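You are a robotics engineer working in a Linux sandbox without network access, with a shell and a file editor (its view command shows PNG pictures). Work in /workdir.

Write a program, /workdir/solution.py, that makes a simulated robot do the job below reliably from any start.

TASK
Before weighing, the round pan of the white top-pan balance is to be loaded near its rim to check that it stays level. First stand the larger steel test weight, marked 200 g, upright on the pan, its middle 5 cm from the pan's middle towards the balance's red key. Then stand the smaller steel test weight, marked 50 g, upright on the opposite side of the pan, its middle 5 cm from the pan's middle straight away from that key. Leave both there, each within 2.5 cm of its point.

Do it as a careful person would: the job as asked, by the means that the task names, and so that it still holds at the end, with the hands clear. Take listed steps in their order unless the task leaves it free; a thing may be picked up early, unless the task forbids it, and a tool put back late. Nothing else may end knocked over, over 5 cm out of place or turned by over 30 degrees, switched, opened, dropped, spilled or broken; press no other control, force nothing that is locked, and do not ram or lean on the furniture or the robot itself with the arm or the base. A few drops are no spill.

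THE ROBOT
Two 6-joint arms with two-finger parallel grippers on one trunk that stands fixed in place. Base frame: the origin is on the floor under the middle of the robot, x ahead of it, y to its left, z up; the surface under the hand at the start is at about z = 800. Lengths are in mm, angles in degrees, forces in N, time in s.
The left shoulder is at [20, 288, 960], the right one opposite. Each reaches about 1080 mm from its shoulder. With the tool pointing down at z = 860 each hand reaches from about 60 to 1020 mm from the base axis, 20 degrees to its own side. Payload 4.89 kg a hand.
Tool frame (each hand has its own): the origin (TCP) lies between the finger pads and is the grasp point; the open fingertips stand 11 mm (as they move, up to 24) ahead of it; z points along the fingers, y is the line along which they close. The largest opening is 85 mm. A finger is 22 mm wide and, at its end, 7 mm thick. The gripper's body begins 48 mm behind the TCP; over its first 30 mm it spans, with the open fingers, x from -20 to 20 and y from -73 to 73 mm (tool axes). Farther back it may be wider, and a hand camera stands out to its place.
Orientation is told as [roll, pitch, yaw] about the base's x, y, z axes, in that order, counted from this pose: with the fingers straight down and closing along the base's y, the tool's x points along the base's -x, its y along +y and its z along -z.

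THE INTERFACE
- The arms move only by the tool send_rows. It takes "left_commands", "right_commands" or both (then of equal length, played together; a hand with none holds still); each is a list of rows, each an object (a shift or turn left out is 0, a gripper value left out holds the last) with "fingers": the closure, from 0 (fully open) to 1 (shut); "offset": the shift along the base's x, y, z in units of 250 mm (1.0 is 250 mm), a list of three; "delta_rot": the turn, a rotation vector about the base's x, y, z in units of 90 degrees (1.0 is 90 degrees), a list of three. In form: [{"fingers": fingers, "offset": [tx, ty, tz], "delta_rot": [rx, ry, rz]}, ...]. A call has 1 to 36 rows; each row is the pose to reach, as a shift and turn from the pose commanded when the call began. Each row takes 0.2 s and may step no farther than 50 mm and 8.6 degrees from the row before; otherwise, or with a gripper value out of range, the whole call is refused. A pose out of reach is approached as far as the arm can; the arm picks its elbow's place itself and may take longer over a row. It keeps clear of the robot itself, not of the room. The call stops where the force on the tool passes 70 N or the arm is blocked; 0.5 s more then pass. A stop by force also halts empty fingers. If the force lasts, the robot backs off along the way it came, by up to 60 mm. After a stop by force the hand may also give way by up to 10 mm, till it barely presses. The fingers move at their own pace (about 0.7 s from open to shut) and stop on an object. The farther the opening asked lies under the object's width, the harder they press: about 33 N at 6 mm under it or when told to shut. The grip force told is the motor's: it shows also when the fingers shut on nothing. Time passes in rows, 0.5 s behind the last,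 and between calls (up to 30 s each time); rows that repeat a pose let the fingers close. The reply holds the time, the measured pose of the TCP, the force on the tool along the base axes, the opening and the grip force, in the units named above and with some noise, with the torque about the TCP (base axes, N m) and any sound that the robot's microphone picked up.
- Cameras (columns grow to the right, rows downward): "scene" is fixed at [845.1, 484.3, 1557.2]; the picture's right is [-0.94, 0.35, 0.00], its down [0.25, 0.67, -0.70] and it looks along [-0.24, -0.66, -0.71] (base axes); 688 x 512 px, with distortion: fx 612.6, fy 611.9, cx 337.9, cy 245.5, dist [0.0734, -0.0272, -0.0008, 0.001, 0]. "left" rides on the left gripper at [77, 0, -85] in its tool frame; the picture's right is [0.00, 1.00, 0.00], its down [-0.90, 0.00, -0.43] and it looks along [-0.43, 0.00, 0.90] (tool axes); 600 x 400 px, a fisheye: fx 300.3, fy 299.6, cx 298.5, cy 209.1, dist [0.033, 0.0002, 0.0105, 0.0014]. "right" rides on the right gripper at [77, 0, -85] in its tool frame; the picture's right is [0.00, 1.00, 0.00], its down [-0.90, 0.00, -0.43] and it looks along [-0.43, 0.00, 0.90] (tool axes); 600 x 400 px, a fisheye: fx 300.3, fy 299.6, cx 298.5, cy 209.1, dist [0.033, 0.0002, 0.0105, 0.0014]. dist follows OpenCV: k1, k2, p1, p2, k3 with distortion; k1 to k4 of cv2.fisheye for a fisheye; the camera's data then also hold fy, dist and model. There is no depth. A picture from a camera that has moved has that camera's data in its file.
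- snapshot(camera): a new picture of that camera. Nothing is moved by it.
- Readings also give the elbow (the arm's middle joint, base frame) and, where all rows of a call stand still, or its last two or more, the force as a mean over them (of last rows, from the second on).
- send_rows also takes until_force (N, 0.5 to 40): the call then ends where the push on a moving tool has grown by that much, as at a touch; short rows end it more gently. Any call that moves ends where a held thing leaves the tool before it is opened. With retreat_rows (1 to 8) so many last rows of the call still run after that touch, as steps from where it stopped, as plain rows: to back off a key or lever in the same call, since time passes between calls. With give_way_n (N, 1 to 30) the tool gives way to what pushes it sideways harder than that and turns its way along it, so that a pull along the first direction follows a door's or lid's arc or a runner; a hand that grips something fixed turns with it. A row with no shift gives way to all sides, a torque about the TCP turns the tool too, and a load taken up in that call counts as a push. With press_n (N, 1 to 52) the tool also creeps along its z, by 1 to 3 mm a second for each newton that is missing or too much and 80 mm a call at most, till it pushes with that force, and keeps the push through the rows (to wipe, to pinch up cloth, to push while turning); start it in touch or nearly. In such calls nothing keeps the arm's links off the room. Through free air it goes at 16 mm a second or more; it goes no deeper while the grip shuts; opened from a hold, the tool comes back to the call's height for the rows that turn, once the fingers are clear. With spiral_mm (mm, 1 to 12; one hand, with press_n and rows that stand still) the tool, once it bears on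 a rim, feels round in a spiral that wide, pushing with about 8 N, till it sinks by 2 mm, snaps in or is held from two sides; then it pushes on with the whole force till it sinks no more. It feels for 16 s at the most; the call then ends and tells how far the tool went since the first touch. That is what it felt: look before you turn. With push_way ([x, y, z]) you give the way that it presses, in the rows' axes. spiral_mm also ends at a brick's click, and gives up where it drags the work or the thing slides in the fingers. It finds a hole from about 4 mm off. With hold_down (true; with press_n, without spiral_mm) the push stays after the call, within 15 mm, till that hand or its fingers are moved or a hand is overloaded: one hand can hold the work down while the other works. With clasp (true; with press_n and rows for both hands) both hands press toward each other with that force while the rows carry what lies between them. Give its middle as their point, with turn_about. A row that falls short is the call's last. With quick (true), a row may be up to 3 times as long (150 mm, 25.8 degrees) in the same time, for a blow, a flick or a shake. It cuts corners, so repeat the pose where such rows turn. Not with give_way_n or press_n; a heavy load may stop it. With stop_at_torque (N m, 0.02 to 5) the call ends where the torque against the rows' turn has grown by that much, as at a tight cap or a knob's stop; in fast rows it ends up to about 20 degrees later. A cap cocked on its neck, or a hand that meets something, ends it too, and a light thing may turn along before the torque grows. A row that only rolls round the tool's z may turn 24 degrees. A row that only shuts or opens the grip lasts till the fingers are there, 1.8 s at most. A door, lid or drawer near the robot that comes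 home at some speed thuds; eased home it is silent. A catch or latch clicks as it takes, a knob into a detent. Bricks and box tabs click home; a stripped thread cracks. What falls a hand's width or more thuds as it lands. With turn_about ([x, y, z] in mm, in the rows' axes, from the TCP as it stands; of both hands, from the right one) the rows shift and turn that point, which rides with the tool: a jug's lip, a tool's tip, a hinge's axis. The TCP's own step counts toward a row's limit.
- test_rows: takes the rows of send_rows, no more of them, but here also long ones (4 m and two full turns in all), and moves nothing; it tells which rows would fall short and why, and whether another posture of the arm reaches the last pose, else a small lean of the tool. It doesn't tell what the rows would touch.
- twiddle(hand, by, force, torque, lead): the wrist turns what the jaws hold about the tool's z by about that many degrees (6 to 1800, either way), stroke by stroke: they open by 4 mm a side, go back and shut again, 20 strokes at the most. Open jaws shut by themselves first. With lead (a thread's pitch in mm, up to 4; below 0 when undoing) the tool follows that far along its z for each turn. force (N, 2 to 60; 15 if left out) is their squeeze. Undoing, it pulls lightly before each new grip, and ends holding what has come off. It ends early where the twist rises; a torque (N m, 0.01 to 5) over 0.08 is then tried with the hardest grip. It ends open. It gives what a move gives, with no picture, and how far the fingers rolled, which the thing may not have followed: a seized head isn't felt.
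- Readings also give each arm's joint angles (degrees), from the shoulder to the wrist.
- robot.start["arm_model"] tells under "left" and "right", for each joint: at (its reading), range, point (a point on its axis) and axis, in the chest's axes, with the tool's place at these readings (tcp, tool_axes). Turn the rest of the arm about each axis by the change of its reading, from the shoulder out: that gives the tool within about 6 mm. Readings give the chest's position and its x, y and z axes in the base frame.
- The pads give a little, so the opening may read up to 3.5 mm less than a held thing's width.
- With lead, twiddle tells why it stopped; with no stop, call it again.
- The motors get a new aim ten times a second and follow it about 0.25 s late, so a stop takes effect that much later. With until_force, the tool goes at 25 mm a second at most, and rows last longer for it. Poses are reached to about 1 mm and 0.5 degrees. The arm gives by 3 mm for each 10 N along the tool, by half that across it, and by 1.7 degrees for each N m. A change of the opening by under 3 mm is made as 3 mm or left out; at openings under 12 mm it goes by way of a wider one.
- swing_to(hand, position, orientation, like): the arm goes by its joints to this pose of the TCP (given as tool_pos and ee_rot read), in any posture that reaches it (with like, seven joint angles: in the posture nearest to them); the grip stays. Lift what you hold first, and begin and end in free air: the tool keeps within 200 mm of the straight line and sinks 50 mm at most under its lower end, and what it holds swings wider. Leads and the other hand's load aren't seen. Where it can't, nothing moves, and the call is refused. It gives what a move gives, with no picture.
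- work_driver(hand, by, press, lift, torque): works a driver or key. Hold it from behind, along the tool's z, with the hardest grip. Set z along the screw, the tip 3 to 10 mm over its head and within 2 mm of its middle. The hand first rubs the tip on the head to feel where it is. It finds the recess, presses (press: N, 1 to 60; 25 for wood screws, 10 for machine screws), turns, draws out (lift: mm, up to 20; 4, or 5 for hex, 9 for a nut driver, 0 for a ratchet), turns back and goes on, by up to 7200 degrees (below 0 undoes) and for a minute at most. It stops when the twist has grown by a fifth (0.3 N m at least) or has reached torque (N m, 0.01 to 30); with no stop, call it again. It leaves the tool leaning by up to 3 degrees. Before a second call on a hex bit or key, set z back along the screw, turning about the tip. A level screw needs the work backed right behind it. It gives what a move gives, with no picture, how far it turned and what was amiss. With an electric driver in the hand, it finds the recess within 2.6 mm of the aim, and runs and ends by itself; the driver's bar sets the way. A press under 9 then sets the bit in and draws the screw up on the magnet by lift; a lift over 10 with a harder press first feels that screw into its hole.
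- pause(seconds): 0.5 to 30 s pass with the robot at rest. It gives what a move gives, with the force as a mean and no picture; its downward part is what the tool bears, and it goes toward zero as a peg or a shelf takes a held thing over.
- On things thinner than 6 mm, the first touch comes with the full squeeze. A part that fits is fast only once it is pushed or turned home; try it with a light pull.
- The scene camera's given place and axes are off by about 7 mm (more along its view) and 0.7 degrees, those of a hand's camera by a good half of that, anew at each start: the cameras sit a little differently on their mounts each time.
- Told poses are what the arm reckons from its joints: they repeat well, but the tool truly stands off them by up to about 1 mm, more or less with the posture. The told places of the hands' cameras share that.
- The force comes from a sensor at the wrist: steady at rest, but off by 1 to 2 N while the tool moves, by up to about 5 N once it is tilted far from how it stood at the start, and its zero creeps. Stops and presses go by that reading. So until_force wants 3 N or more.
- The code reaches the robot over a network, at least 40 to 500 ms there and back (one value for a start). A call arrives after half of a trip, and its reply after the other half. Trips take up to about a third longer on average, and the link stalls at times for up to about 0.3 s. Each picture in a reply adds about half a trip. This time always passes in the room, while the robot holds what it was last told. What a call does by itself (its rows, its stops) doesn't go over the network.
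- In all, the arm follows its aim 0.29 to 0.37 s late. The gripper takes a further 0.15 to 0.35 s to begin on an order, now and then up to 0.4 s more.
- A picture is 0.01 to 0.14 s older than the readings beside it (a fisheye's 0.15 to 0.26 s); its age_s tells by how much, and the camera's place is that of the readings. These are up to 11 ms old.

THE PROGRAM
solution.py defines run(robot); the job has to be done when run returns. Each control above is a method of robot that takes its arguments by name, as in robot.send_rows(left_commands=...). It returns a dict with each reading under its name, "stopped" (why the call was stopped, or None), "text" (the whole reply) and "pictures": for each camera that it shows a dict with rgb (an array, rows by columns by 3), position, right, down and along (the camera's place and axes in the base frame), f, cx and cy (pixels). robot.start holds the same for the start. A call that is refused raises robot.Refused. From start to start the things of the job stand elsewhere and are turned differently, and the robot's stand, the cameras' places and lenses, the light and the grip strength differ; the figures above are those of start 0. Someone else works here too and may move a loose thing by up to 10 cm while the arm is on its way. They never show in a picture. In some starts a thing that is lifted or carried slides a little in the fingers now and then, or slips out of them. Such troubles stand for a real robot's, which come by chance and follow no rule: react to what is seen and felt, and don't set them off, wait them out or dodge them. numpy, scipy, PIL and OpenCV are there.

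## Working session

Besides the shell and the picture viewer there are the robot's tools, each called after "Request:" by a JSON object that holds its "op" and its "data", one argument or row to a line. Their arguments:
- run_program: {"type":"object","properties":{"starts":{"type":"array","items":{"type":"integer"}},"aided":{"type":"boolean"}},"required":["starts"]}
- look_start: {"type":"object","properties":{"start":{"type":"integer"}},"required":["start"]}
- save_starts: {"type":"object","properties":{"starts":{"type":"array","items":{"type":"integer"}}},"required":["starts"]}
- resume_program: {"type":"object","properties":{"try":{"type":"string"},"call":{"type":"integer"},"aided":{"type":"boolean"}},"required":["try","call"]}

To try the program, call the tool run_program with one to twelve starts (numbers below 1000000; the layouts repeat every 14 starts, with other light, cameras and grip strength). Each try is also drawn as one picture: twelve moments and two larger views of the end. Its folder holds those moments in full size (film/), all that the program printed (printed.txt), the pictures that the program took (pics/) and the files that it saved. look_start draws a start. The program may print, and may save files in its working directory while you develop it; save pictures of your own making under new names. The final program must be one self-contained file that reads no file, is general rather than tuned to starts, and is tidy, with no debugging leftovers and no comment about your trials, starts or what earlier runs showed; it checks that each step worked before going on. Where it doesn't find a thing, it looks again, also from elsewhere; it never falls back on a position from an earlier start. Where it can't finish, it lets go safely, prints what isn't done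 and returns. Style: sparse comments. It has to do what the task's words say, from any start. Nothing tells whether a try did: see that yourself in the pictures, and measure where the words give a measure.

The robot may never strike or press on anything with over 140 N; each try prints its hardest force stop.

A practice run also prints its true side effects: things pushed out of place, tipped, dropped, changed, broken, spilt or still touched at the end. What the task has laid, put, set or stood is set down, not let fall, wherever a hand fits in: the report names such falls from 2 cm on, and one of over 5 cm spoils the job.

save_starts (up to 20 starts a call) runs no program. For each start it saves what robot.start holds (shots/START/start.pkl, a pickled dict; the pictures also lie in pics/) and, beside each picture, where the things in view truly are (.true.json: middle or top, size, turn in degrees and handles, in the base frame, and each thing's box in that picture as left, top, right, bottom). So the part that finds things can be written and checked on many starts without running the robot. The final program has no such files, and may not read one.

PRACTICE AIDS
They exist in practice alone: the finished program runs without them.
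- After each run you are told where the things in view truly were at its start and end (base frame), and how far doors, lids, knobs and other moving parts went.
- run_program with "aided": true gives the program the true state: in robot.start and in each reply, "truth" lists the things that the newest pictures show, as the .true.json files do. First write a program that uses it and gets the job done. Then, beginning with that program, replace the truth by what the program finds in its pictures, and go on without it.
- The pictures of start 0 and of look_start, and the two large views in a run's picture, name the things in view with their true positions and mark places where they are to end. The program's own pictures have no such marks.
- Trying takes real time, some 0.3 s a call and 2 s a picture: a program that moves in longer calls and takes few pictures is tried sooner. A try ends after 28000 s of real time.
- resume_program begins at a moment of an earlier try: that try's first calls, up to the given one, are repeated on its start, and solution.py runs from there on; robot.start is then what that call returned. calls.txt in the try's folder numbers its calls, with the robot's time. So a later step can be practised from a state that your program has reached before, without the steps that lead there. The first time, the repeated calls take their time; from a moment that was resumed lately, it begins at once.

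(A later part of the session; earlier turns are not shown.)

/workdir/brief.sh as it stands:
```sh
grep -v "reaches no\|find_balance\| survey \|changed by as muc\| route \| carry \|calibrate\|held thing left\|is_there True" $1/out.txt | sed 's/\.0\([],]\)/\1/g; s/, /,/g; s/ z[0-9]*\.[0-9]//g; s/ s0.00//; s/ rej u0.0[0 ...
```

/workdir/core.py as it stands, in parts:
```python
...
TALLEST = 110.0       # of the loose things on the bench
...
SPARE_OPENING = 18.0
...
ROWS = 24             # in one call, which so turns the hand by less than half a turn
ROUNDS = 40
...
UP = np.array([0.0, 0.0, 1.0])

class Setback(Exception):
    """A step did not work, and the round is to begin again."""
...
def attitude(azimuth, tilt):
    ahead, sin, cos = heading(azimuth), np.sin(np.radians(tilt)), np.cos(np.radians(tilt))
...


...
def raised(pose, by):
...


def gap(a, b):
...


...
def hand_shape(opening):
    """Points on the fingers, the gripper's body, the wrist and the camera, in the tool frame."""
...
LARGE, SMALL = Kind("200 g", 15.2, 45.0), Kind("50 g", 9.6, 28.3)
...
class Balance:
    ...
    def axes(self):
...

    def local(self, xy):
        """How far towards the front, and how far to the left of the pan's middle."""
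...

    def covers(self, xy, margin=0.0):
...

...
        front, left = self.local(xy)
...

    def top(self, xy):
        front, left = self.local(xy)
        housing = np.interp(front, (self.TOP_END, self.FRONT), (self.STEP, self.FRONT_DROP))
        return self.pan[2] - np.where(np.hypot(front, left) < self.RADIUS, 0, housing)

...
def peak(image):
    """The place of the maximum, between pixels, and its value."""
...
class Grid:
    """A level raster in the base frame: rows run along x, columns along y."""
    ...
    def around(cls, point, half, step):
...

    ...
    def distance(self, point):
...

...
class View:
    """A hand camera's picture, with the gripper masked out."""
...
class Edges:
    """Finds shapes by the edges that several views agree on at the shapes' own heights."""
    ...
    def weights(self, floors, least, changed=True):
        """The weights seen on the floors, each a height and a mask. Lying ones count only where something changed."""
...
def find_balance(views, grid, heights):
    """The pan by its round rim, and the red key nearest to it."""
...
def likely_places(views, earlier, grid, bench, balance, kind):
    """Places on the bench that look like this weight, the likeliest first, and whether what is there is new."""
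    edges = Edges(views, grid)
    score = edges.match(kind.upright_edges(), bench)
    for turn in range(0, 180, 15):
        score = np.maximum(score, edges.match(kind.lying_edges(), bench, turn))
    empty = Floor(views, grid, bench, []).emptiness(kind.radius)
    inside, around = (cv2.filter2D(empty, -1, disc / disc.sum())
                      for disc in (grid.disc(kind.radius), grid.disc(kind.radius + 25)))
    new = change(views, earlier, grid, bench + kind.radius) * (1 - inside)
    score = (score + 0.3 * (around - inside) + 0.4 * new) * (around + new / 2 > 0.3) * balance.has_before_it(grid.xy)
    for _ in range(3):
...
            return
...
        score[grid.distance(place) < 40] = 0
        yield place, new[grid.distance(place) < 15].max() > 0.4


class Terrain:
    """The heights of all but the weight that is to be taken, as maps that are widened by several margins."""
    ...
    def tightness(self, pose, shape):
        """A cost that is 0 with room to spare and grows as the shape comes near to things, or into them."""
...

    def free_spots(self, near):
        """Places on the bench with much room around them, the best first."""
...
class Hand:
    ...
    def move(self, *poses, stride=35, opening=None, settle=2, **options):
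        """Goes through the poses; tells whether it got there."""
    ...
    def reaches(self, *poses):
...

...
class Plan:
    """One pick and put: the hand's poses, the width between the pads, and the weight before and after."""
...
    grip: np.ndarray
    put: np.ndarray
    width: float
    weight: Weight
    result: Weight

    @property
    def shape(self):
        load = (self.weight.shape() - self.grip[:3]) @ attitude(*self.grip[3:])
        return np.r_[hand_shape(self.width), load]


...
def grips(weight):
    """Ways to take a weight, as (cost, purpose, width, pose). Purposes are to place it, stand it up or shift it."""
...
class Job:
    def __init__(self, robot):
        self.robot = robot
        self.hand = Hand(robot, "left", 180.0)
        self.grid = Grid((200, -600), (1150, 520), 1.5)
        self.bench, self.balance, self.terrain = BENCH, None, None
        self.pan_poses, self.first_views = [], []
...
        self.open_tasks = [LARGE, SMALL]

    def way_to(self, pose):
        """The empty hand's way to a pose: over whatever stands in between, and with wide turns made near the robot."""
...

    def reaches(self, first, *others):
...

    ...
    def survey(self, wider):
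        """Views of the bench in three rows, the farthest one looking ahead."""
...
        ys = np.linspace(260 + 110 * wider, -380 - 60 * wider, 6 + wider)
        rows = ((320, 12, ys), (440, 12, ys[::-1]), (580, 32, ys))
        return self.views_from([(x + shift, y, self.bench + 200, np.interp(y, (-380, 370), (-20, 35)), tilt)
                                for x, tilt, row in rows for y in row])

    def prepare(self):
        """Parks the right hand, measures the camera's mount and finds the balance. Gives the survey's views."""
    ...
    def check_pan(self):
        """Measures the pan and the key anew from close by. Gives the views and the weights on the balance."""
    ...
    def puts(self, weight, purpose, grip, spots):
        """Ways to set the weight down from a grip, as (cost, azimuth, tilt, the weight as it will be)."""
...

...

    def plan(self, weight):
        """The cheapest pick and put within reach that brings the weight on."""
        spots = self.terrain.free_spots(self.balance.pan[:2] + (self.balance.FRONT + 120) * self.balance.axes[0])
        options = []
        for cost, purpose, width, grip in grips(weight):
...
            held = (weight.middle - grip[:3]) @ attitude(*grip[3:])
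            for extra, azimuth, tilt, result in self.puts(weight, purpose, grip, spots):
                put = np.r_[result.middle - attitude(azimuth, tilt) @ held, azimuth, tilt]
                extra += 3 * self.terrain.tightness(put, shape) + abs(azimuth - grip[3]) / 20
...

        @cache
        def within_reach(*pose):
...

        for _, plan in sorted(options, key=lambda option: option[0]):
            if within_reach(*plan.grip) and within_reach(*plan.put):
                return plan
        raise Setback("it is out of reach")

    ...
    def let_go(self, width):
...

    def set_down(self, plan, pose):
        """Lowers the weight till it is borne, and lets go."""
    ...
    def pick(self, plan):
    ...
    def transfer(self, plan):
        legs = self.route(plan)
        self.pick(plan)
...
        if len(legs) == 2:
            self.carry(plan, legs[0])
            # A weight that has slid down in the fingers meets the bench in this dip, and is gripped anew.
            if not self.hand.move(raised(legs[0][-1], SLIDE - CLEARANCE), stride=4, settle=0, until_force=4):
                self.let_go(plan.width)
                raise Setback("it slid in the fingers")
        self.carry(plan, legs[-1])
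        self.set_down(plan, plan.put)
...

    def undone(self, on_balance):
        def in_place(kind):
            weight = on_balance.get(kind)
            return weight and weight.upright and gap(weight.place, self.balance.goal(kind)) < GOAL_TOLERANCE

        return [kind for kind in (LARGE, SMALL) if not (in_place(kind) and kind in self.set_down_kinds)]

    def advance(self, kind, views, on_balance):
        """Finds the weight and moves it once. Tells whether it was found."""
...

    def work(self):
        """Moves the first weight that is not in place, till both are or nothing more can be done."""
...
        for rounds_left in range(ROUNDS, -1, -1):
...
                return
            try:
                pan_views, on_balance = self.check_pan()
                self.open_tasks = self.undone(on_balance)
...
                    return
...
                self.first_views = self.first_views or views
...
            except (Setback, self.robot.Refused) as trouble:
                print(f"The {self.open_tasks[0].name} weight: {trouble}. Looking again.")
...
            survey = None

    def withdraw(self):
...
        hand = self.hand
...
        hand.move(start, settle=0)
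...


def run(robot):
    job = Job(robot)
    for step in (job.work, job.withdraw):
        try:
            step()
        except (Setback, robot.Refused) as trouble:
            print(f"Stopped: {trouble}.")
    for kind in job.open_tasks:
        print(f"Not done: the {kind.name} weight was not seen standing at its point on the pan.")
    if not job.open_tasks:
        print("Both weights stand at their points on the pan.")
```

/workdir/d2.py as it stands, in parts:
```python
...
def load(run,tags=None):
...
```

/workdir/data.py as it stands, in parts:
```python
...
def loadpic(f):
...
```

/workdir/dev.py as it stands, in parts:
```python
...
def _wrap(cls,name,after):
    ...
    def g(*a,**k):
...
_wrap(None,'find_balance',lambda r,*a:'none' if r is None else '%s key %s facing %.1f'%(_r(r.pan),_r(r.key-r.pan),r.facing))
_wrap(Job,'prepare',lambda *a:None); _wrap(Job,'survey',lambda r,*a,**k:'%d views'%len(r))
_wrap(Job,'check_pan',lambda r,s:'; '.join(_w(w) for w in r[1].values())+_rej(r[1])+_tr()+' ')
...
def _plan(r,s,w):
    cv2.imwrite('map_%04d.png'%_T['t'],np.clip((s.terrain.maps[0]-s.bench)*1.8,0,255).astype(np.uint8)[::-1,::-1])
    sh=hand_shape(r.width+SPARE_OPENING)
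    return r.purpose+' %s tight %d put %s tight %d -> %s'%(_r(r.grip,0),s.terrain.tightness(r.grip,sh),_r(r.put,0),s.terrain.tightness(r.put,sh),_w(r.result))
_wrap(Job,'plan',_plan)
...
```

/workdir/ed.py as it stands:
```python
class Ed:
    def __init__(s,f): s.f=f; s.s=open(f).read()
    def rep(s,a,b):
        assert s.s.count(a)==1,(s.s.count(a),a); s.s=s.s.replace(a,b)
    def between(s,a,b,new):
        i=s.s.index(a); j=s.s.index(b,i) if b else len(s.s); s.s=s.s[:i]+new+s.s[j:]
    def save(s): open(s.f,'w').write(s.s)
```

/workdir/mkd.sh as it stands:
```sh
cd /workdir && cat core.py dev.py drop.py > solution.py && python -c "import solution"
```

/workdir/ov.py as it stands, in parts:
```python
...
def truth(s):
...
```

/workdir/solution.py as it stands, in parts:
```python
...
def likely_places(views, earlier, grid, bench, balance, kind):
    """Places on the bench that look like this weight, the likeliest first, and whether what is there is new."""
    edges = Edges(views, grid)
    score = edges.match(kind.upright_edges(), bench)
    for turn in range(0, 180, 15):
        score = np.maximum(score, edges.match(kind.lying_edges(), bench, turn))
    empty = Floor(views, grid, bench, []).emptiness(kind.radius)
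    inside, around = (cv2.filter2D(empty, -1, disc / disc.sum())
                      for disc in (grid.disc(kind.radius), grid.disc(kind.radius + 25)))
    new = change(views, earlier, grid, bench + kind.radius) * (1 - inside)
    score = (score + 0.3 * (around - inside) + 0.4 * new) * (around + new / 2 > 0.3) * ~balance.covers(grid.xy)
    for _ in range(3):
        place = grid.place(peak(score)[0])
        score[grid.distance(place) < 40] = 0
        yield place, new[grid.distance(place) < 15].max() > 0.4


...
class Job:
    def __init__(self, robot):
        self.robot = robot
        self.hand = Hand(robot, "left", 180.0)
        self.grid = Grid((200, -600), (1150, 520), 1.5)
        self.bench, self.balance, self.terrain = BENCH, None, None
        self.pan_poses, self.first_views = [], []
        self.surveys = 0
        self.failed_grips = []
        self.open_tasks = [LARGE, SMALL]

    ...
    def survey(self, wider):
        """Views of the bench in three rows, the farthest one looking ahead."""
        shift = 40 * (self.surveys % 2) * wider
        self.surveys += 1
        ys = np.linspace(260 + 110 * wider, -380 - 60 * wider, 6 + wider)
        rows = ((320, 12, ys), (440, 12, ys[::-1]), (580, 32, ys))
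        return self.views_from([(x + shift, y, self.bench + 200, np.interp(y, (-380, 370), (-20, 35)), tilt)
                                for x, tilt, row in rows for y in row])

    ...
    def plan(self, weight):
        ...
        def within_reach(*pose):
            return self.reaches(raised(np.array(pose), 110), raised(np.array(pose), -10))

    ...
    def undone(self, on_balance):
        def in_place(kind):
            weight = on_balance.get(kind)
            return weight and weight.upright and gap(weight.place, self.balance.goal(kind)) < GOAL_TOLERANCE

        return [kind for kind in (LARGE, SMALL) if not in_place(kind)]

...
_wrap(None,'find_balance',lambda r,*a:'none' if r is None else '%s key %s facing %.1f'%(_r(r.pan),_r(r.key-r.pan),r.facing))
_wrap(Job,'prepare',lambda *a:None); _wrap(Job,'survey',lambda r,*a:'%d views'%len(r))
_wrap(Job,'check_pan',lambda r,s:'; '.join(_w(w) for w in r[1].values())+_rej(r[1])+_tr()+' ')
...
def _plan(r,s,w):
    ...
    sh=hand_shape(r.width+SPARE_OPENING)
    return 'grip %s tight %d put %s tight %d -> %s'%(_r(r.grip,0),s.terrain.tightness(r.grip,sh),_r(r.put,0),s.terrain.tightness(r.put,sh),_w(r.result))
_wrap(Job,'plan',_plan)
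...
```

```bash
cd /workdir; for d in runs/013_*; do echo == $d; sh brief.sh $d | grep -v "check_pan  rej\|on purpose\|check_pan 200 g [^;]* up s[^;]*$"; done
```

```text
== runs/013_start28
  114 inspect [559,-126]: 200 g [559.7,-125.9] up s0.59
  114 plan grip [556,-127,826,15,30] tight 0 put [770,120,897,10,30] tight 0 -> 200 g [773.3,120.6] up 
  139 FORCED DROP at [270,-186] [550,-85,855,5,-8]  T:31@[581,-80,815]/90 19@[456,-245,814]/0
  247 inspect [573,-81] new: 200 g [572.9,-78.2] knob 6 s0.29
  247 plan grip [573,-78,824,6,0] tight 4 put [520,102,824,15,0] tight 0 -> 200 g [519.5,102] knob 15 
  274 transfer ok T:31@[527,103,815]/90 19@[456,-245,814]/0 
  374 inspect [518,104] new: 200 g [518.4,102.3] knob 18 s0.26
  374 plan grip [529,106,824,198,50] tight 0 put [509,99,826,195,-40] tight 0 -> 200 g [519.5,102] up 
  409 transfer ok T:31@[519,101,822]/0 19@[456,-245,814]/0 
  516 inspect [518,104] new: 200 g [517.9,103.1] up s0.50
  516 plan grip [515,102,826,15,30] tight 0 put [770,120,897,10,30] tight 0 -> 200 g [773,120.6] up 
  548 transfer ok T:31@[774,121,894]/0 19@[456,-245,814]/0 
  644 inspect [456,-243]: 50 g [455.6,-243] up s0.53
  644 plan grip [452,-244,827,15,30] tight 0 put [862,82,898,10,30] tight 0 -> 50 g [865.7,82.8] up 
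  667 SETBACK it slipped out of the fingers  T:31@[774,121,894]/0 19@[457,-190,814]/0
  766 inspect [457,-187] new: 50 g [456.6,-187.6] up s0.51
  766 plan grip [453,-189,827,15,30] tight 0 put [862,82,899,10,30] tight 0 -> 50 g [865.4,82.7] up 
  793 SETBACK it slipped out of the fingers  T:31@[774,121,894]/0 19@[604,71,814]/0
  892 inspect [603,73] new: 50 g [603.3,72.7] up s0.48
  892 plan grip [600,73,827,0,30] tight 2 put [862,82,898,10,30] tight 0 -> 50 g [865.8,82.8] up 
  921 FORCED DROP at [48,-32] [772,70,923,-1,30]  T:31@[774,121,894]/0 19@[784,69,886]/0
  941 check_pan 200 g [772.2,121.4] up s0.37; 50 g [783.3,69.3] up s0.24 rej u0.11 l0.06
  997 plan grip [780,68,898,15,30] tight 6 put [862,82,898,10,30] tight 0 -> 50 g [865.7,82.9] up 
 1021 FORCED DROP at [12,-29] [807,73,923,46,55]  T:31@[774,121,894]/0 19@[825,86,886]/0
 1041 check_pan 50 g [825.6,88.2] up s0.40; 200 g [772.2,121.5] up s0.34 rej u0.11 l0.06
 1099 plan grip [822,88,898,0,30] tight 2 put [862,82,898,10,30] tight 0 -> 50 g [865.7,82.8] up 
 1126 transfer ok T:31@[774,121,894]/0 19@[864,83,886]/0 
 1142 check_pan 50 g [863.7,84.4] up s0.39; 200 g [772.3,121.5] up s0.33
 1149 END  T:31@[774,121,894]/0 19@[864,83,886]/0
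== runs/013_start30
   94 inspect [486,-137]: 200 g [486.5,-136.8] up s0.50
   94 plan grip [483,-138,828,15,30] tight 0 put [769,69,899,10,30] tight 0 -> 200 g [772.6,69.1] up 
  116 FORCED DROP at [307,-89] [511,-37,853,61,55]  T:31@[516,-7,822]/0 19@[581,29,814]/0
  202 inspect [515,-6] new: 200 g [515.5,-6.6] up s0.51
  202 plan grip [512,-7,828,15,30] tight 0 put [769,68,899,10,30] tight 0 -> 200 g [772.3,68.7] up 
  233 transfer ok T:31@[773,68,894]/0 19@[581,29,814]/0 
  312 inspect [580,30]: 50 g [580.6,29.1] up s0.39
  312 plan grip [577,28,829,15,30] tight 0 put [861,30,900,10,30] tight 0 -> 50 g [864.9,30.6] up 
  332 FORCED DROP at [233,-27] [585,23,854,57,-8]  T:31@[773,68,894]/0 19@[613,11,810]/90
  416 inspect [608,7] new: 50 g [612,6.6] knob 84 s0.38
  416 plan grip [612,11,826,-6,0] tight 4 put [517,55,826,15,0] tight 0 -> 50 g [518,51] knob 105 
  440 transfer ok T:31@[773,68,894]/0 19@[508,53,810]/90 
  519 inspect [508,48] new: 50 g [508.6,48.4] knob 108 s0.38
  519 plan grip [504,64,828,108,-40] tight 0 put [523,33,827,105,50] tight 0 -> 50 g [518,51] up 
  549 transfer ok T:31@[773,68,894]/0 19@[518,52,814]/0 
  632 inspect [517,53] new: 50 g [517,52] up s0.40
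  632 plan grip [513,51,829,15,30] tight 0 put [861,30,900,10,30] tight 0 -> 50 g [864.9,30.6] up 
  659 FORCED DROP at [-11,-32] [830,18,925,33,-8]  T:31@[773,68,894]/0 19@[849,23,882]/90
  675 check_pan 200 g [770.9,67.6] up s0.35; 50 g [841.6,22.7] knob 42 s0.25 rej u0.11 l0.00
  720 plan grip [842,23,898,42,0] tight 0 put [518,51,827,60,0] tight 0 -> 50 g [518,51] knob 60 
  750 transfer ok T:31@[773,68,894]/0 19@[518,57,810]/90 
  831 inspect [512,54] new: 50 g [513.9,53.3] knob 60 s0.38
  831 plan grip [514,53,827,60,0] tight 0 put [520,51,827,60,0] tight 0 -> 50 g [519.5,51] knob 60 
  856 transfer ok T:31@[773,68,894]/0 19@[522,56,810]/90 
  935 inspect [518,52] new: 50 g [518.7,52.1] knob 60 s0.35
  935 plan grip [519,52,827,60,0] tight 0 put [518,51,827,60,0] tight 0 -> 50 g [518,51] knob 60 
  960 transfer ok T:31@[773,68,894]/0 19@[522,55,810]/90 
 1041 inspect [518,51] new: 50 g [516.8,51.6] knob 60 s0.37
 1041 plan grip [517,52,827,60,0] tight 0 put [520,51,827,60,0] tight 0 -> 50 g [519.5,51] knob 60 
 1065 transfer ok T:31@[773,68,894]/0 19@[524,54,810]/90 
 1146 inspect [519,51] new: 50 g [519.2,50.7] knob 60 s0.39
 1146 plan grip [519,51,827,60,0] tight 0 put [518,51,827,60,0] tight 0 -> 50 g [518,51] knob 60 
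 1171 transfer ok T:31@[773,68,894]/0 19@[518,57,810]/90 
 1252 inspect [513,54] new: 50 g [514.3,53.1] knob 60 s0.40
 1252 plan grip [514,53,827,60,0] tight 0 put [520,51,827,60,0] tight 0 -> 50 g [519.5,51] knob 60 
 1274 transfer ok T:31@[773,68,894]/0 19@[525,55,810]/90 
 1356 inspect [519,52] new: 50 g [521.4,50.9] knob 60 s0.40
 1356 plan grip [521,51,827,60,0] tight 0 put [518,51,827,60,0] tight 0 -> 50 g [518,51] knob 60 
 1381 transfer ok T:31@[773,68,894]/0 19@[523,54,810]/90 
 1461 inspect [518,51] new: 50 g [519.2,50.3] knob 60 s0.37
 1461 plan grip [519,50,827,60,0] tight 0 put [518,51,827,60,0] tight 0 -> 50 g [518,51] knob 60 
 1485 transfer ok T:31@[773,68,894]/0 19@[524,54,810]/90 
 1568 inspect [519,51] new: 50 g [519.8,50.2] knob 60 s0.37
 1568 plan grip [520,50,827,60,0] tight 0 put [520,51,827,60,0] tight 0 -> 50 g [519.5,51] knob 60 
 1593 transfer ok T:31@[773,68,894]/0 19@[524,54,810]/90 
 1672 inspect [520,51] new: 50 g [520.5,50.5] knob 60 s0.39
 1672 plan grip [521,51,827,60,0] tight 0 put [518,51,827,60,0] tight 0 -> 50 g [518,51] knob 60 
 1695 transfer ok T:31@[773,68,894]/0 19@[519,57,810]/90 
 1771 inspect [512,55] new: 50 g [514.5,52.8] knob 60 s0.40
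 1771 plan grip [514,53,827,60,0] tight 0 put [520,51,827,60,0] tight 0 -> 50 g [519.5,51] knob 60 
 1795 transfer ok T:31@[773,68,894]/0 19@[523,55,810]/90 
 1876 inspect [518,53] new: 50 g [519.9,51.4] knob 60 s0.40
 1876 plan grip [520,51,827,60,0] tight 0 put [518,51,827,60,0] tight 0 -> 50 g [518,51] knob 60 
 1901 transfer ok T:31@[773,68,894]/0 19@[514,59,810]/90 
 1982 inspect [508,56] new: 50 g [510,55.9] knob 60 s0.36
 1982 plan grip [510,56,827,60,0] tight 0 put [520,51,827,60,0] tight 0 -> 50 g [519.5,51] knob 60 
 2007 transfer ok T:31@[773,68,894]/0 19@[521,56,810]/90 
 2088 inspect [517,53] new: 50 g [517.7,52.2] knob 60 s0.39
 2088 plan grip [518,52,827,60,0] tight 0 put [518,51,827,60,0] tight 0 -> 50 g [518,51] knob 60 
 2113 transfer ok T:31@[773,68,894]/0 19@[521,55,810]/90 
 2194 inspect [516,52] new: 50 g [517,51.9] knob 60 s0.38
 2194 plan grip [517,52,827,60,0] tight 0 put [518,51,827,60,0] tight 0 -> 50 g [518,51] knob 60 
 2218 transfer ok T:31@[773,68,894]/0 19@[521,55,810]/90 
 2301 inspect [515,53] new: 50 g [516.8,51.2] knob 60 s0.38
 2301 plan grip [517,51,827,60,0] tight 0 put [518,51,827,60,0] tight 0 -> 50 g [518,51] knob 60 
 2325 transfer ok T:31@[773,68,894]/0 19@[520,55,810]/90 
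 2405 inspect [514,53] new: 50 g [516.6,51.3] knob 60 s0.38
 2405 plan grip [517,51,827,60,0] tight 0 put [520,51,827,60,0] tight 0 -> 50 g [519.5,51] knob 60 
 2429 transfer ok T:31@[773,68,894]/0 19@[525,54,810]/90 
 2509 inspect [520,51] new: 50 g [520.4,50.4] knob 60 s0.41
 2509 plan grip [520,50,827,60,0] tight 0 put [520,51,827,60,0] tight 0 -> 50 g [519.5,51] knob 60 
 2531 transfer ok T:31@[773,68,894]/0 19@[517,58,810]/90 
 2611 inspect [511,56] new: 50 g [512.7,54.9] knob 60 s0.38
 2611 plan grip [513,55,827,60,0] tight 0 put [518,51,827,60,0] tight 0 -> 50 g [518,51] knob 60 
 2636 transfer ok T:31@[773,68,894]/0 19@[524,53,810]/90 
 2716 inspect [520,49] new: 50 g [520.1,49.1] knob 60 s0.39
 2716 plan grip [520,49,827,60,0] tight 0 put [518,51,827,60,0] tight 0 -> 50 g [518,51] knob 60 
 2742 transfer ok T:31@[773,68,894]/0 19@[518,57,810]/90 
 2821 inspect [513,54] new: 50 g [512.9,53.9] knob 54 s0.37
 2821 plan grip [513,54,827,54,0] tight 0 put [518,51,827,60,0] tight 0 -> 50 g [518,51] knob 60 
 2846 transfer ok T:31@[773,68,894]/0 19@[525,54,810]/90 
 2925 inspect [519,51] new: 50 g [521.3,49.8] knob 60 s0.41
 2925 plan grip [521,50,827,60,0] tight 0 put [518,51,827,60,0] tight 0 -> 50 g [518,51] knob 60 
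 2949 transfer ok T:31@[773,68,894]/0 19@[519,57,810]/90 
 3032 inspect [512,55] new: 50 g [514.4,53.2] knob 60 s0.38
 3032 plan grip [514,53,827,60,0] tight 0 put [518,51,827,60,0] tight 0 -> 50 g [518,51] knob 60 
 3058 transfer ok T:31@[773,68,894]/0 19@[525,53,810]/90 
 3139 inspect [519,51] new: 50 g [521.1,49.4] knob 60 s0.41
 3139 plan grip [521,49,827,60,0] tight 0 put [520,51,827,60,0] tight 0 -> 50 g [519.5,51] knob 60 
 3164 transfer ok T:31@[773,68,894]/0 19@[521,56,810]/90 
 3246 inspect [517,53] new: 50 g [517.4,52.2] knob 60 s0.40
 3246 plan grip [517,52,827,60,0] tight 0 put [520,51,827,60,0] tight 0 -> 50 g [519.5,51] knob 60 
 3271 transfer ok T:31@[773,68,894]/0 19@[516,59,810]/90 
 3353 inspect [509,57] new: 50 g [511.9,55.1] knob 60 s0.39
 3353 plan grip [512,55,827,60,0] tight 0 put [518,50,827,60,0] tight 0 -> 50 g [518,49.5] knob 60 
 3378 transfer ok T:31@[773,68,894]/0 19@[521,55,810]/90 
 3458 inspect [517,51] new: 50 g [516.4,51.3] knob 60 s0.38
 3458 plan grip [516,51,827,60,0] tight 0 put [518,51,827,60,0] tight 0 -> 50 g [518,51] knob 60 
 3483 transfer ok T:31@[773,68,894]/0 19@[520,56,810]/90 
 3565 inspect [515,52] new: 50 g [515.1,52.4] knob 54 s0.39
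 3565 plan grip [515,52,827,54,0] tight 0 put [518,51,827,60,0] tight 0 -> 50 g [518,51] knob 60 
 3589 transfer ok T:31@[773,68,894]/0 19@[523,54,810]/90 
 3670 inspect [518,51] new: 50 g [518.9,50.4] knob 60 s0.40
 3670 plan grip [519,50,827,60,0] tight 0 put [518,51,827,60,0] tight 0 -> 50 g [518,51] knob 60 
 3694 transfer ok T:31@[773,68,894]/0 19@[514,59,810]/90 
 3777 inspect [508,57] new: 50 g [510.8,55.1] knob 60 s0.37
 3777 plan grip [511,55,827,60,0] tight 0 put [520,51,827,60,0] tight 0 -> 50 g [519.5,51] knob 60 
 3803 transfer ok T:31@[773,68,894]/0 19@[524,54,810]/90 
 3882 inspect [520,51] new: 50 g [520.8,50.7] knob 60 s0.38
 3882 plan grip [521,51,827,60,0] tight 0 put [518,51,827,60,0] tight 0 -> 50 g [518,51] knob 60 
 3906 transfer ok T:31@[773,68,894]/0 19@[525,52,810]/90 
 3988 inspect [519,50] new: 50 g [522.5,47.7] knob 60 s0.39
 3988 plan grip [523,48,827,60,0] tight 0 put [518,51,827,60,0] tight 0 -> 50 g [518,51] knob 60 
 4013 transfer ok T:31@[773,68,894]/0 19@[523,55,810]/90 
 4096 inspect [517,52] new: 50 g [519.7,50.7] knob 60 s0.38
 4096 plan grip [520,51,827,60,0] tight 0 put [518,51,827,60,0] tight 0 -> 50 g [518,51] knob 60 
 4121 transfer ok T:31@[773,68,894]/0 19@[519,56,810]/90 
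 4200 inspect [513,54] new: 50 g [515.5,52.6] knob 60 s0.39
 4200 plan grip [516,53,827,60,0] tight 0 put [518,51,827,60,0] tight 0 -> 50 g [518,51] knob 60 
 4225 transfer ok T:31@[773,68,894]/0 19@[517,58,810]/90 
 4246 END  T:31@[773,68,894]/0 19@[517,58,810]/90
== runs/013_start31
   99 inspect [479,-164]: 200 g [479.5,-162.9] up s0.46
   99 plan grip [476,-164,827,15,30] tight 4 put [821,18,900,10,30] tight 0 -> 200 g [824,18.4] up 
  126 FORCED DROP at [196,32] [674,32,887,16,-8]  T:31@[635,-33,815]/90 19@[490,-104,814]/0
  215 inspect [643,-36] new: 200 g [642.5,-35.2] knob 162 s0.39
  215 plan grip [632,-32,825,-18,50] tight 0 put [568,11,827,105,-40] tight 0 -> 200 g [570.5,0] up 
  244 transfer ok T:31@[570,2,822]/0 19@[490,-104,814]/0 
  332 inspect [572,0] new: 200 g [571.2,-0] up s0.52
  332 plan grip [568,-1,827,15,30] tight 0 put [821,17,899,10,30] tight 0 -> 200 g [824.7,18.1] up 
  362 transfer ok T:31@[825,18,894]/0 19@[490,-104,814]/0 
  444 inspect [492,-106]: 50 g [491.3,-105.3] up s0.40
  444 plan grip [488,-106,828,15,30] tight 0 put [914,-20,900,10,30] tight 0 -> 50 g [917.2,-19.8] up 
  472 FORCED DROP at [166,-32] [705,-32,900,18,55]  T:31@[825,18,894]/0 19@[437,-196,810]/90
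  535 SETBACK no place to look from is within reach  T:31@[825,18,894]/0 19@[325,-787,10]/90
  622 inspect [1083,295] new:  rej u0.15 l0.17
  634 inspect [974,179]:  rej u0.09 l0.10
  634 SETBACK no place to look from is within reach  T:31@[825,18,894]/0 19@[325,-787,10]/90
  715 inspect [1075,303] new:  rej u0.15 l0.18
  729 inspect [719,354] new:  rej u0.09 l0.13
  740 inspect [672,371] new:  rej u0.07 l0.11
  740 advance NOT FOUND (12s)
  826 SETBACK the hand did not get to its place  T:31@[825,18,894]/0 19@[325,-787,10]/90
  909 take STOP stopped in row 4 (left hand): the force on the tool passed its limit a at [733,482,934,35,14] w84.8 F[0.6,-0.7,1] 
  909 SETBACK the hand did not get to its place  T:31@[825,18,894]/0 19@[325,-787,10]/90
  977 SETBACK no place to look from is within reach  T:31@[825,18,894]/0 19@[325,-787,10]/90
 1070 SETBACK the hand did not get to its place  T:31@[825,18,894]/0 19@[325,-787,10]/90
 1158 take STOP stopped in row 4 (left hand): the force on the tool passed its limit a at [776,486,934,35,14] w84.8 F[0.8,-1.1,-0.3] 
 1158 SETBACK the hand did not get to its place  T:31@[825,18,894]/0 19@[325,-787,10]/90
 1240 take STOP stopped in row 4 (left hand): the force on the tool passed its limit a at [734,482,935,35,14] w84.8 F[1.1,-1,0.3] 
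 1240 SETBACK the hand did not get to its place  T:31@[825,18,894]/0 19@[325,-787,10]/90
 1326 SETBACK the hand did not get to its place  T:31@[825,18,894]/0 19@[325,-787,10]/90
 1410 SETBACK the hand did not get to its place  T:31@[825,18,894]/0 19@[325,-787,10]/90
 1498 SETBACK the hand did not get to its place  T:31@[825,18,894]/0 19@[325,-787,10]/90
 1583 SETBACK the hand did not get to its place  T:31@[825,18,894]/0 19@[325,-787,10]/90
 1668 take STOP stopped in row 4 (left hand): the force on the tool passed its limit a at [774,487,934,35,14] w84.8 F[0,-1.7,0.4] 
 1668 SETBACK the hand did not get to its place  T:31@[825,18,894]/0 19@[325,-787,10]/90
 1747 take STOP stopped in row 4 (left hand): the force on the tool passed its limit a at [736,483,935,35,14] w84.8 F[-0.4,-2.9,1.2] 
 1747 SETBACK the hand did not get to its place  T:31@[825,18,894]/0 19@[325,-787,10]/90
 1832 SETBACK the hand did not get to its place  T:31@[825,18,894]/0 19@[325,-787,10]/90
 1915 take STOP stopped in row 4 (left hand): the force on the tool passed its limit a at [736,483,934,35,14] w84.8 F[0.9,-0.9,1.1] 
 1915 SETBACK the hand did not get to its place  T:31@[825,18,894]/0 19@[325,-787,10]/90
 2001 SETBACK the hand did not get to its place  T:31@[825,18,894]/0 19@[325,-787,10]/90
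 2085 SETBACK the hand did not get to its place  T:31@[825,18,894]/0 19@[325,-787,10]/90
 2172 take STOP stopped in row 4 (left hand): the force on the tool passed its limit a at [776,487,934,35,14] w84.8 F[0.9,-0.6,0.9] 
 2172 SETBACK the hand did not get to its place  T:31@[825,18,894]/0 19@[325,-787,10]/90
 2255 SETBACK the hand did not get to its place  T:31@[825,18,894]/0 19@[325,-787,10]/90
 2341 SETBACK the hand did not get to its place  T:31@[825,18,894]/0 19@[325,-787,10]/90
 2425 SETBACK the hand did not get to its place  T:31@[825,18,894]/0 19@[325,-787,10]/90
 2510 SETBACK the hand did not get to its place  T:31@[825,18,894]/0 19@[325,-787,10]/90
 2517 END  T:31@[825,18,894]/0 19@[325,-787,10]/90
== runs/013_start34
   89 inspect [515,-53]: 200 g [514.9,-53.9] up s0.51
   89 plan grip [512,-55,828,15,30] tight 0 put [821,19,900,9,30] tight 0 -> 200 g [824,19.1] up 
  110 FORCED DROP at [320,-17] [550,-12,853,59,-8]  T:31@[564,-15,815]/90 19@[644,-239,814]/0
  190 inspect [560,-21] new: 200 g [559.4,-21.4] knob 60 s0.34
  190 plan grip [564,-13,827,60,-40] tight 4 put [564,-6,825,60,50] tight 0 -> 200 g [570.5,4.5] up 
  215 transfer ok T:31@[571,4,822]/0 19@[644,-239,814]/0 
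  294 inspect [572,4] new: 200 g [571.9,4.2] up s0.50
  294 plan grip [569,3,828,15,30] tight 0 put [821,19,900,9,30] tight 0 -> 200 g [824.1,19.1] up 
  323 transfer ok T:31@[823,19,894]/0 19@[644,-239,814]/0 
  394 inspect [645,-239]: 50 g [644.1,-239.7] up s0.48
  394 plan grip [637,-240,828,0,38] tight 4 put [909,-21,899,9,38] tight 0 -> 50 g [916.2,-20.2] up 
  413 FORCED DROP at [244,-217] [623,-213,853,-10,38]  T:31@[823,19,894]/0 19@[628,-199,814]/0
  489 inspect [629,-200] new: 50 g [628.9,-199.4] up s0.42 rej u0.00 l0.10
  489 plan grip [625,-200,828,15,30] tight 0 put [913,-21,899,9,30] tight 0 -> 50 g [916.4,-20.3] up 
  514 FORCED DROP at [92,-32] [778,-31,924,-3,55]  T:31@[823,19,894]/0 19@[757,-145,813]/82
  592 inspect [763,-132] new: 50 g [764.7,-130.7] knob 306 s0.48
  592 plan grip [765,-131,826,126,0] tight 306 put [570,3,826,105,0] tight 0 -> 50 g [570.5,3] knob 285 
  612 SETBACK the fingers did not get hold of it  T:31@[823,19,894]/0 19@[767,-134,810]/90
  629 END  T:31@[823,19,894]/0 19@[767,-134,810]/90
```

```bash
cd /workdir
python - <<'E'
from ed import Ed
e=Ed('core.py')
e.rep("ROUNDS = 40\n","ROUNDS = 40\nIDLE_ROUNDS = 5       # in a row without lifting a weight\n")
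e.rep('''    def top(self, xy):''','''    def has_before_it(self, xy):
        """Whether a place is on the working strip of the bench, before the row of instruments."""
        front, left = self.local(xy)
        return (front > self.FRONT - 40) & (left > -520) & (left < 400) & ~self.covers(xy)

    def top(self, xy):''')
e.rep("(around + new / 2 > 0.3) * ~balance.covers(grid.xy)","(around + new / 2 > 0.3) * balance.has_before_it(grid.xy)")
e.rep('''    for _ in range(3):
        place = grid.place(peak(score)[0])
''','''    for _ in range(3):
        index, best = peak(score)
        if best <= 0:
            return
        place = grid.place(index)
''')
e.rep('''        self.surveys = 0
        self.failed_grips = []
''','''        self.surveys = self.idle_rounds = 0
        self.vain_grips = []
        self.set_down_kinds = set()
''')
e.between("    def plan(self, weight):","        @cache\n","""    def grip_cost(self, cost, width, grip):
        tried = sum(gap(grip, old) < 15 and abs(grip[3] - old[3]) < 20 for old in self.vain_grips)
        return cost + self.terrain.tightness(grip, hand_shape(width + SPARE_OPENING)) + abs(grip[3] - 10) / 15 + 40 * tried

    def plan(self, weight):
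        \"\"\"The cheapest pick and put within reach that brings the weight on.\"\"\"
        spots = self.terrain.free_spots(self.balance.pan[:2] + (self.balance.FRONT + 120) * self.balance.axes[0])
        options = []
        for cost, purpose, width, grip in grips(weight):
            cost, shape = self.grip_cost(cost, width, grip), hand_shape(width + SPARE_OPENING)
            held = (weight.middle - grip[:3]) @ attitude(*grip[3:])
            for extra, azimuth, tilt, result in self.puts(weight, purpose, grip, spots):
                put = np.r_[result.middle - attitude(azimuth, tilt) @ held, azimuth, tilt]
                extra += 3 * self.terrain.tightness(put, shape) + abs(azimuth - grip[3]) / 20
                if not result.upright:
                    extra += min(self.grip_cost(0, *rest) for _, aim, *rest in grips(result) if aim == "stand")
                options.append((cost + extra, Plan(purpose, grip, put, width, weight, result)))

""")
e.rep('''            return self.reaches(raised(np.array(pose), 110), raised(np.array(pose), -10))''','''            return self.reaches(raised(np.array(pose), 50), raised(np.array(pose), -10))''')
e.rep('''    """One pick and put: the hand's poses, the width between the pads, and the weight before and after."""
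''','''    """One pick and put: the hand's poses, the width between the pads, and the weight before and after."""
    purpose: str
''')
e.s=e.s.replace("self.failed_grips","self.vain_grips")
e.rep('''        self.pick(plan)
        if len(legs) == 2:''','''        self.pick(plan)
        self.idle_rounds = 0
        self.set_down_kinds.discard(plan.weight.kind)
        if len(legs) == 2:''')
e.rep('''        self.set_down(plan, plan.put)
''','''        self.set_down(plan, plan.put)
        self.set_down_kinds.add(plan.weight.kind)
        if plan.purpose == "shift":
            self.vain_grips.append(plan.grip)
''')
e.rep("for kind in (LARGE, SMALL) if not in_place(kind)]","for kind in (LARGE, SMALL) if not (in_place(kind) and kind in self.set_down_kinds)]")
e.between("    def work(self):","    for kind in job.open_tasks:",'''    def work(self):
        """Moves the first weight that is not in place, till both are or nothing more can be done."""
        survey, found = self.prepare(), True
        for rounds_left in range(ROUNDS, -1, -1):
            self.idle_rounds += 1
            if self.idle_rounds > IDLE_ROUNDS:
                return
            try:
                pan_views, on_balance = self.check_pan()
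                self.open_tasks = self.undone(on_balance)
                if not self.open_tasks or not rounds_left:
                    return
                views = pan_views + (survey or self.survey(wider=not found and self.idle_rounds % 2 == 0))
                self.first_views = self.first_views or views
                found = self.advance(self.open_tasks[0], views, on_balance)
            except (Setback, self.robot.Refused) as trouble:
                print(f"The {self.open_tasks[0].name} weight: {trouble}. Looking again.")
                self.withdraw()
            survey = None

    def withdraw(self):
        """Sets down what may still be held, where the hand is, and brings the hand up and back."""
        hand = self.hand
        if hand.grip_force > 8:
            hand.move(raised(hand.pose, self.bench + 15 - hand.pose[2]), stride=4, settle=0, until_force=4)
            self.let_go(hand.opening)
        start, *way = self.way_to(np.array([480, 150, self.bench + 220, 25, 15]))
        hand.move(start, settle=0)
        if hand.pose[2] < self.bench + TALLEST or not hand.move(*way):
            raise Setback("the hand could not be brought back")


def run(robot):
    job = Job(robot)
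    for step in (job.work, job.withdraw):
        try:
            step()
        except (Setback, robot.Refused) as trouble:
            print(f"Stopped: {trouble}.")
''')
e.rep('''        shift = 40 * (self.surveys % 2) * wider
        self.surveys += 1
''','''        self.wide_surveys += wider
        shift = 40 * (self.wide_surveys % 2) * wider
''')
e.rep("self.surveys = self.idle_rounds = 0","self.wide_surveys = self.idle_rounds = 0")
e.save()
e=Ed('dev.py')
e.rep("_wrap(Job,'survey',lambda r,*a:'%d views'%len(r))","_wrap(Job,'survey',lambda r,*a,**k:'%d views'%len(r))")
e.rep("return 'grip %s tight","return r.purpose+' %s tight")
e.save()
E
cat > t_t2.py <<'E'
from d2 import *; import sys,time,pickle
import d2
def part(run,t0,t1):
    L=pickle.load(open(run+'/views.pkl','rb')); fs=sorted(glob.glob(run+'/pics/*_left.png'),key=lambda f:int(f.split('/')[-1].split('_')[0])); out={}
    for f,l in zip(fs,L):
        if t0<l['t']<=t1:
            v=C.View(loadpic(f),l['tcp'],l['tool'],l['opening'],L[-1]['mount']); v.truth=l['truth']; v.t=l['t']; out.setdefault(l['tag'],[]).append(v)
    return out
if __name__=='__main__':
  for run,t0,t1,pan,kind in (('runs/013_start30',751,832,(820,50),C.SMALL),('runs/013_start28',140,248,(820,100),C.LARGE)):
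    V=part(run,t0,t1); N=V['inspect']; T=N[-1].truth[31 if kind is C.LARGE else 19]
    bal=C.find_balance(V['check_pan'],C.Grid.around(np.array(pan),125,1.),872+np.arange(-6,7)); pl=np.array(T['centre'][:2]); g=C.Grid.around(pl,65,.7)
    w=C.Edges(N,g).weights([(800,g.distance(pl)<35)],.2)[kind]; t=time.time()
    job=C.Job.__new__(C.Job); job.grid=C.Grid((200,-600),(1150,520),1.5); job.bench=800; job.balance=bal; job.vain_grips=[]
    job.terrain=te=C.Terrain(V['survey']+V['check_pan']+N,job.grid,800,bal,w,[]); job.reaches=lambda *p:True
    for i in range(3):
        t=time.time(); p=job.plan(w); print(p.purpose,p.grip.round(),te.tightness(p.grip,C.hand_shape(p.width+18)),p.put.round(),p.result.knob,'%.1fs'%(time.time()-t)); w=p.result
        if p.purpose=='place': break
E
python t_t2.py; sh mkd.sh
```

```text
shift [514.  53. 827.  60.   0.] 0.0 [518.  51. 827. 195.   0.] 195.0 1.8s
stand [501.  46. 827.  15.  50.] 0.0 [514.  67. 828. 105. -40.] None 1.4s
place [515.  50. 829.  15.  30.] 0.0 [861.  30. 900.  10.  30.] None 0.5s
shift [572. -75. 826.   6.   0.] 4.0 [520. 102. 826. 195.   0.] 195.0 1.3s
stand [508.  99. 826.  15.  50.] 0.0 [517. 113. 828. 105. -40.] None 1.3s
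place [516. 101. 828.  15.  30.] 0.0 [769. 120. 898.  10.  30.] None 0.4s
```

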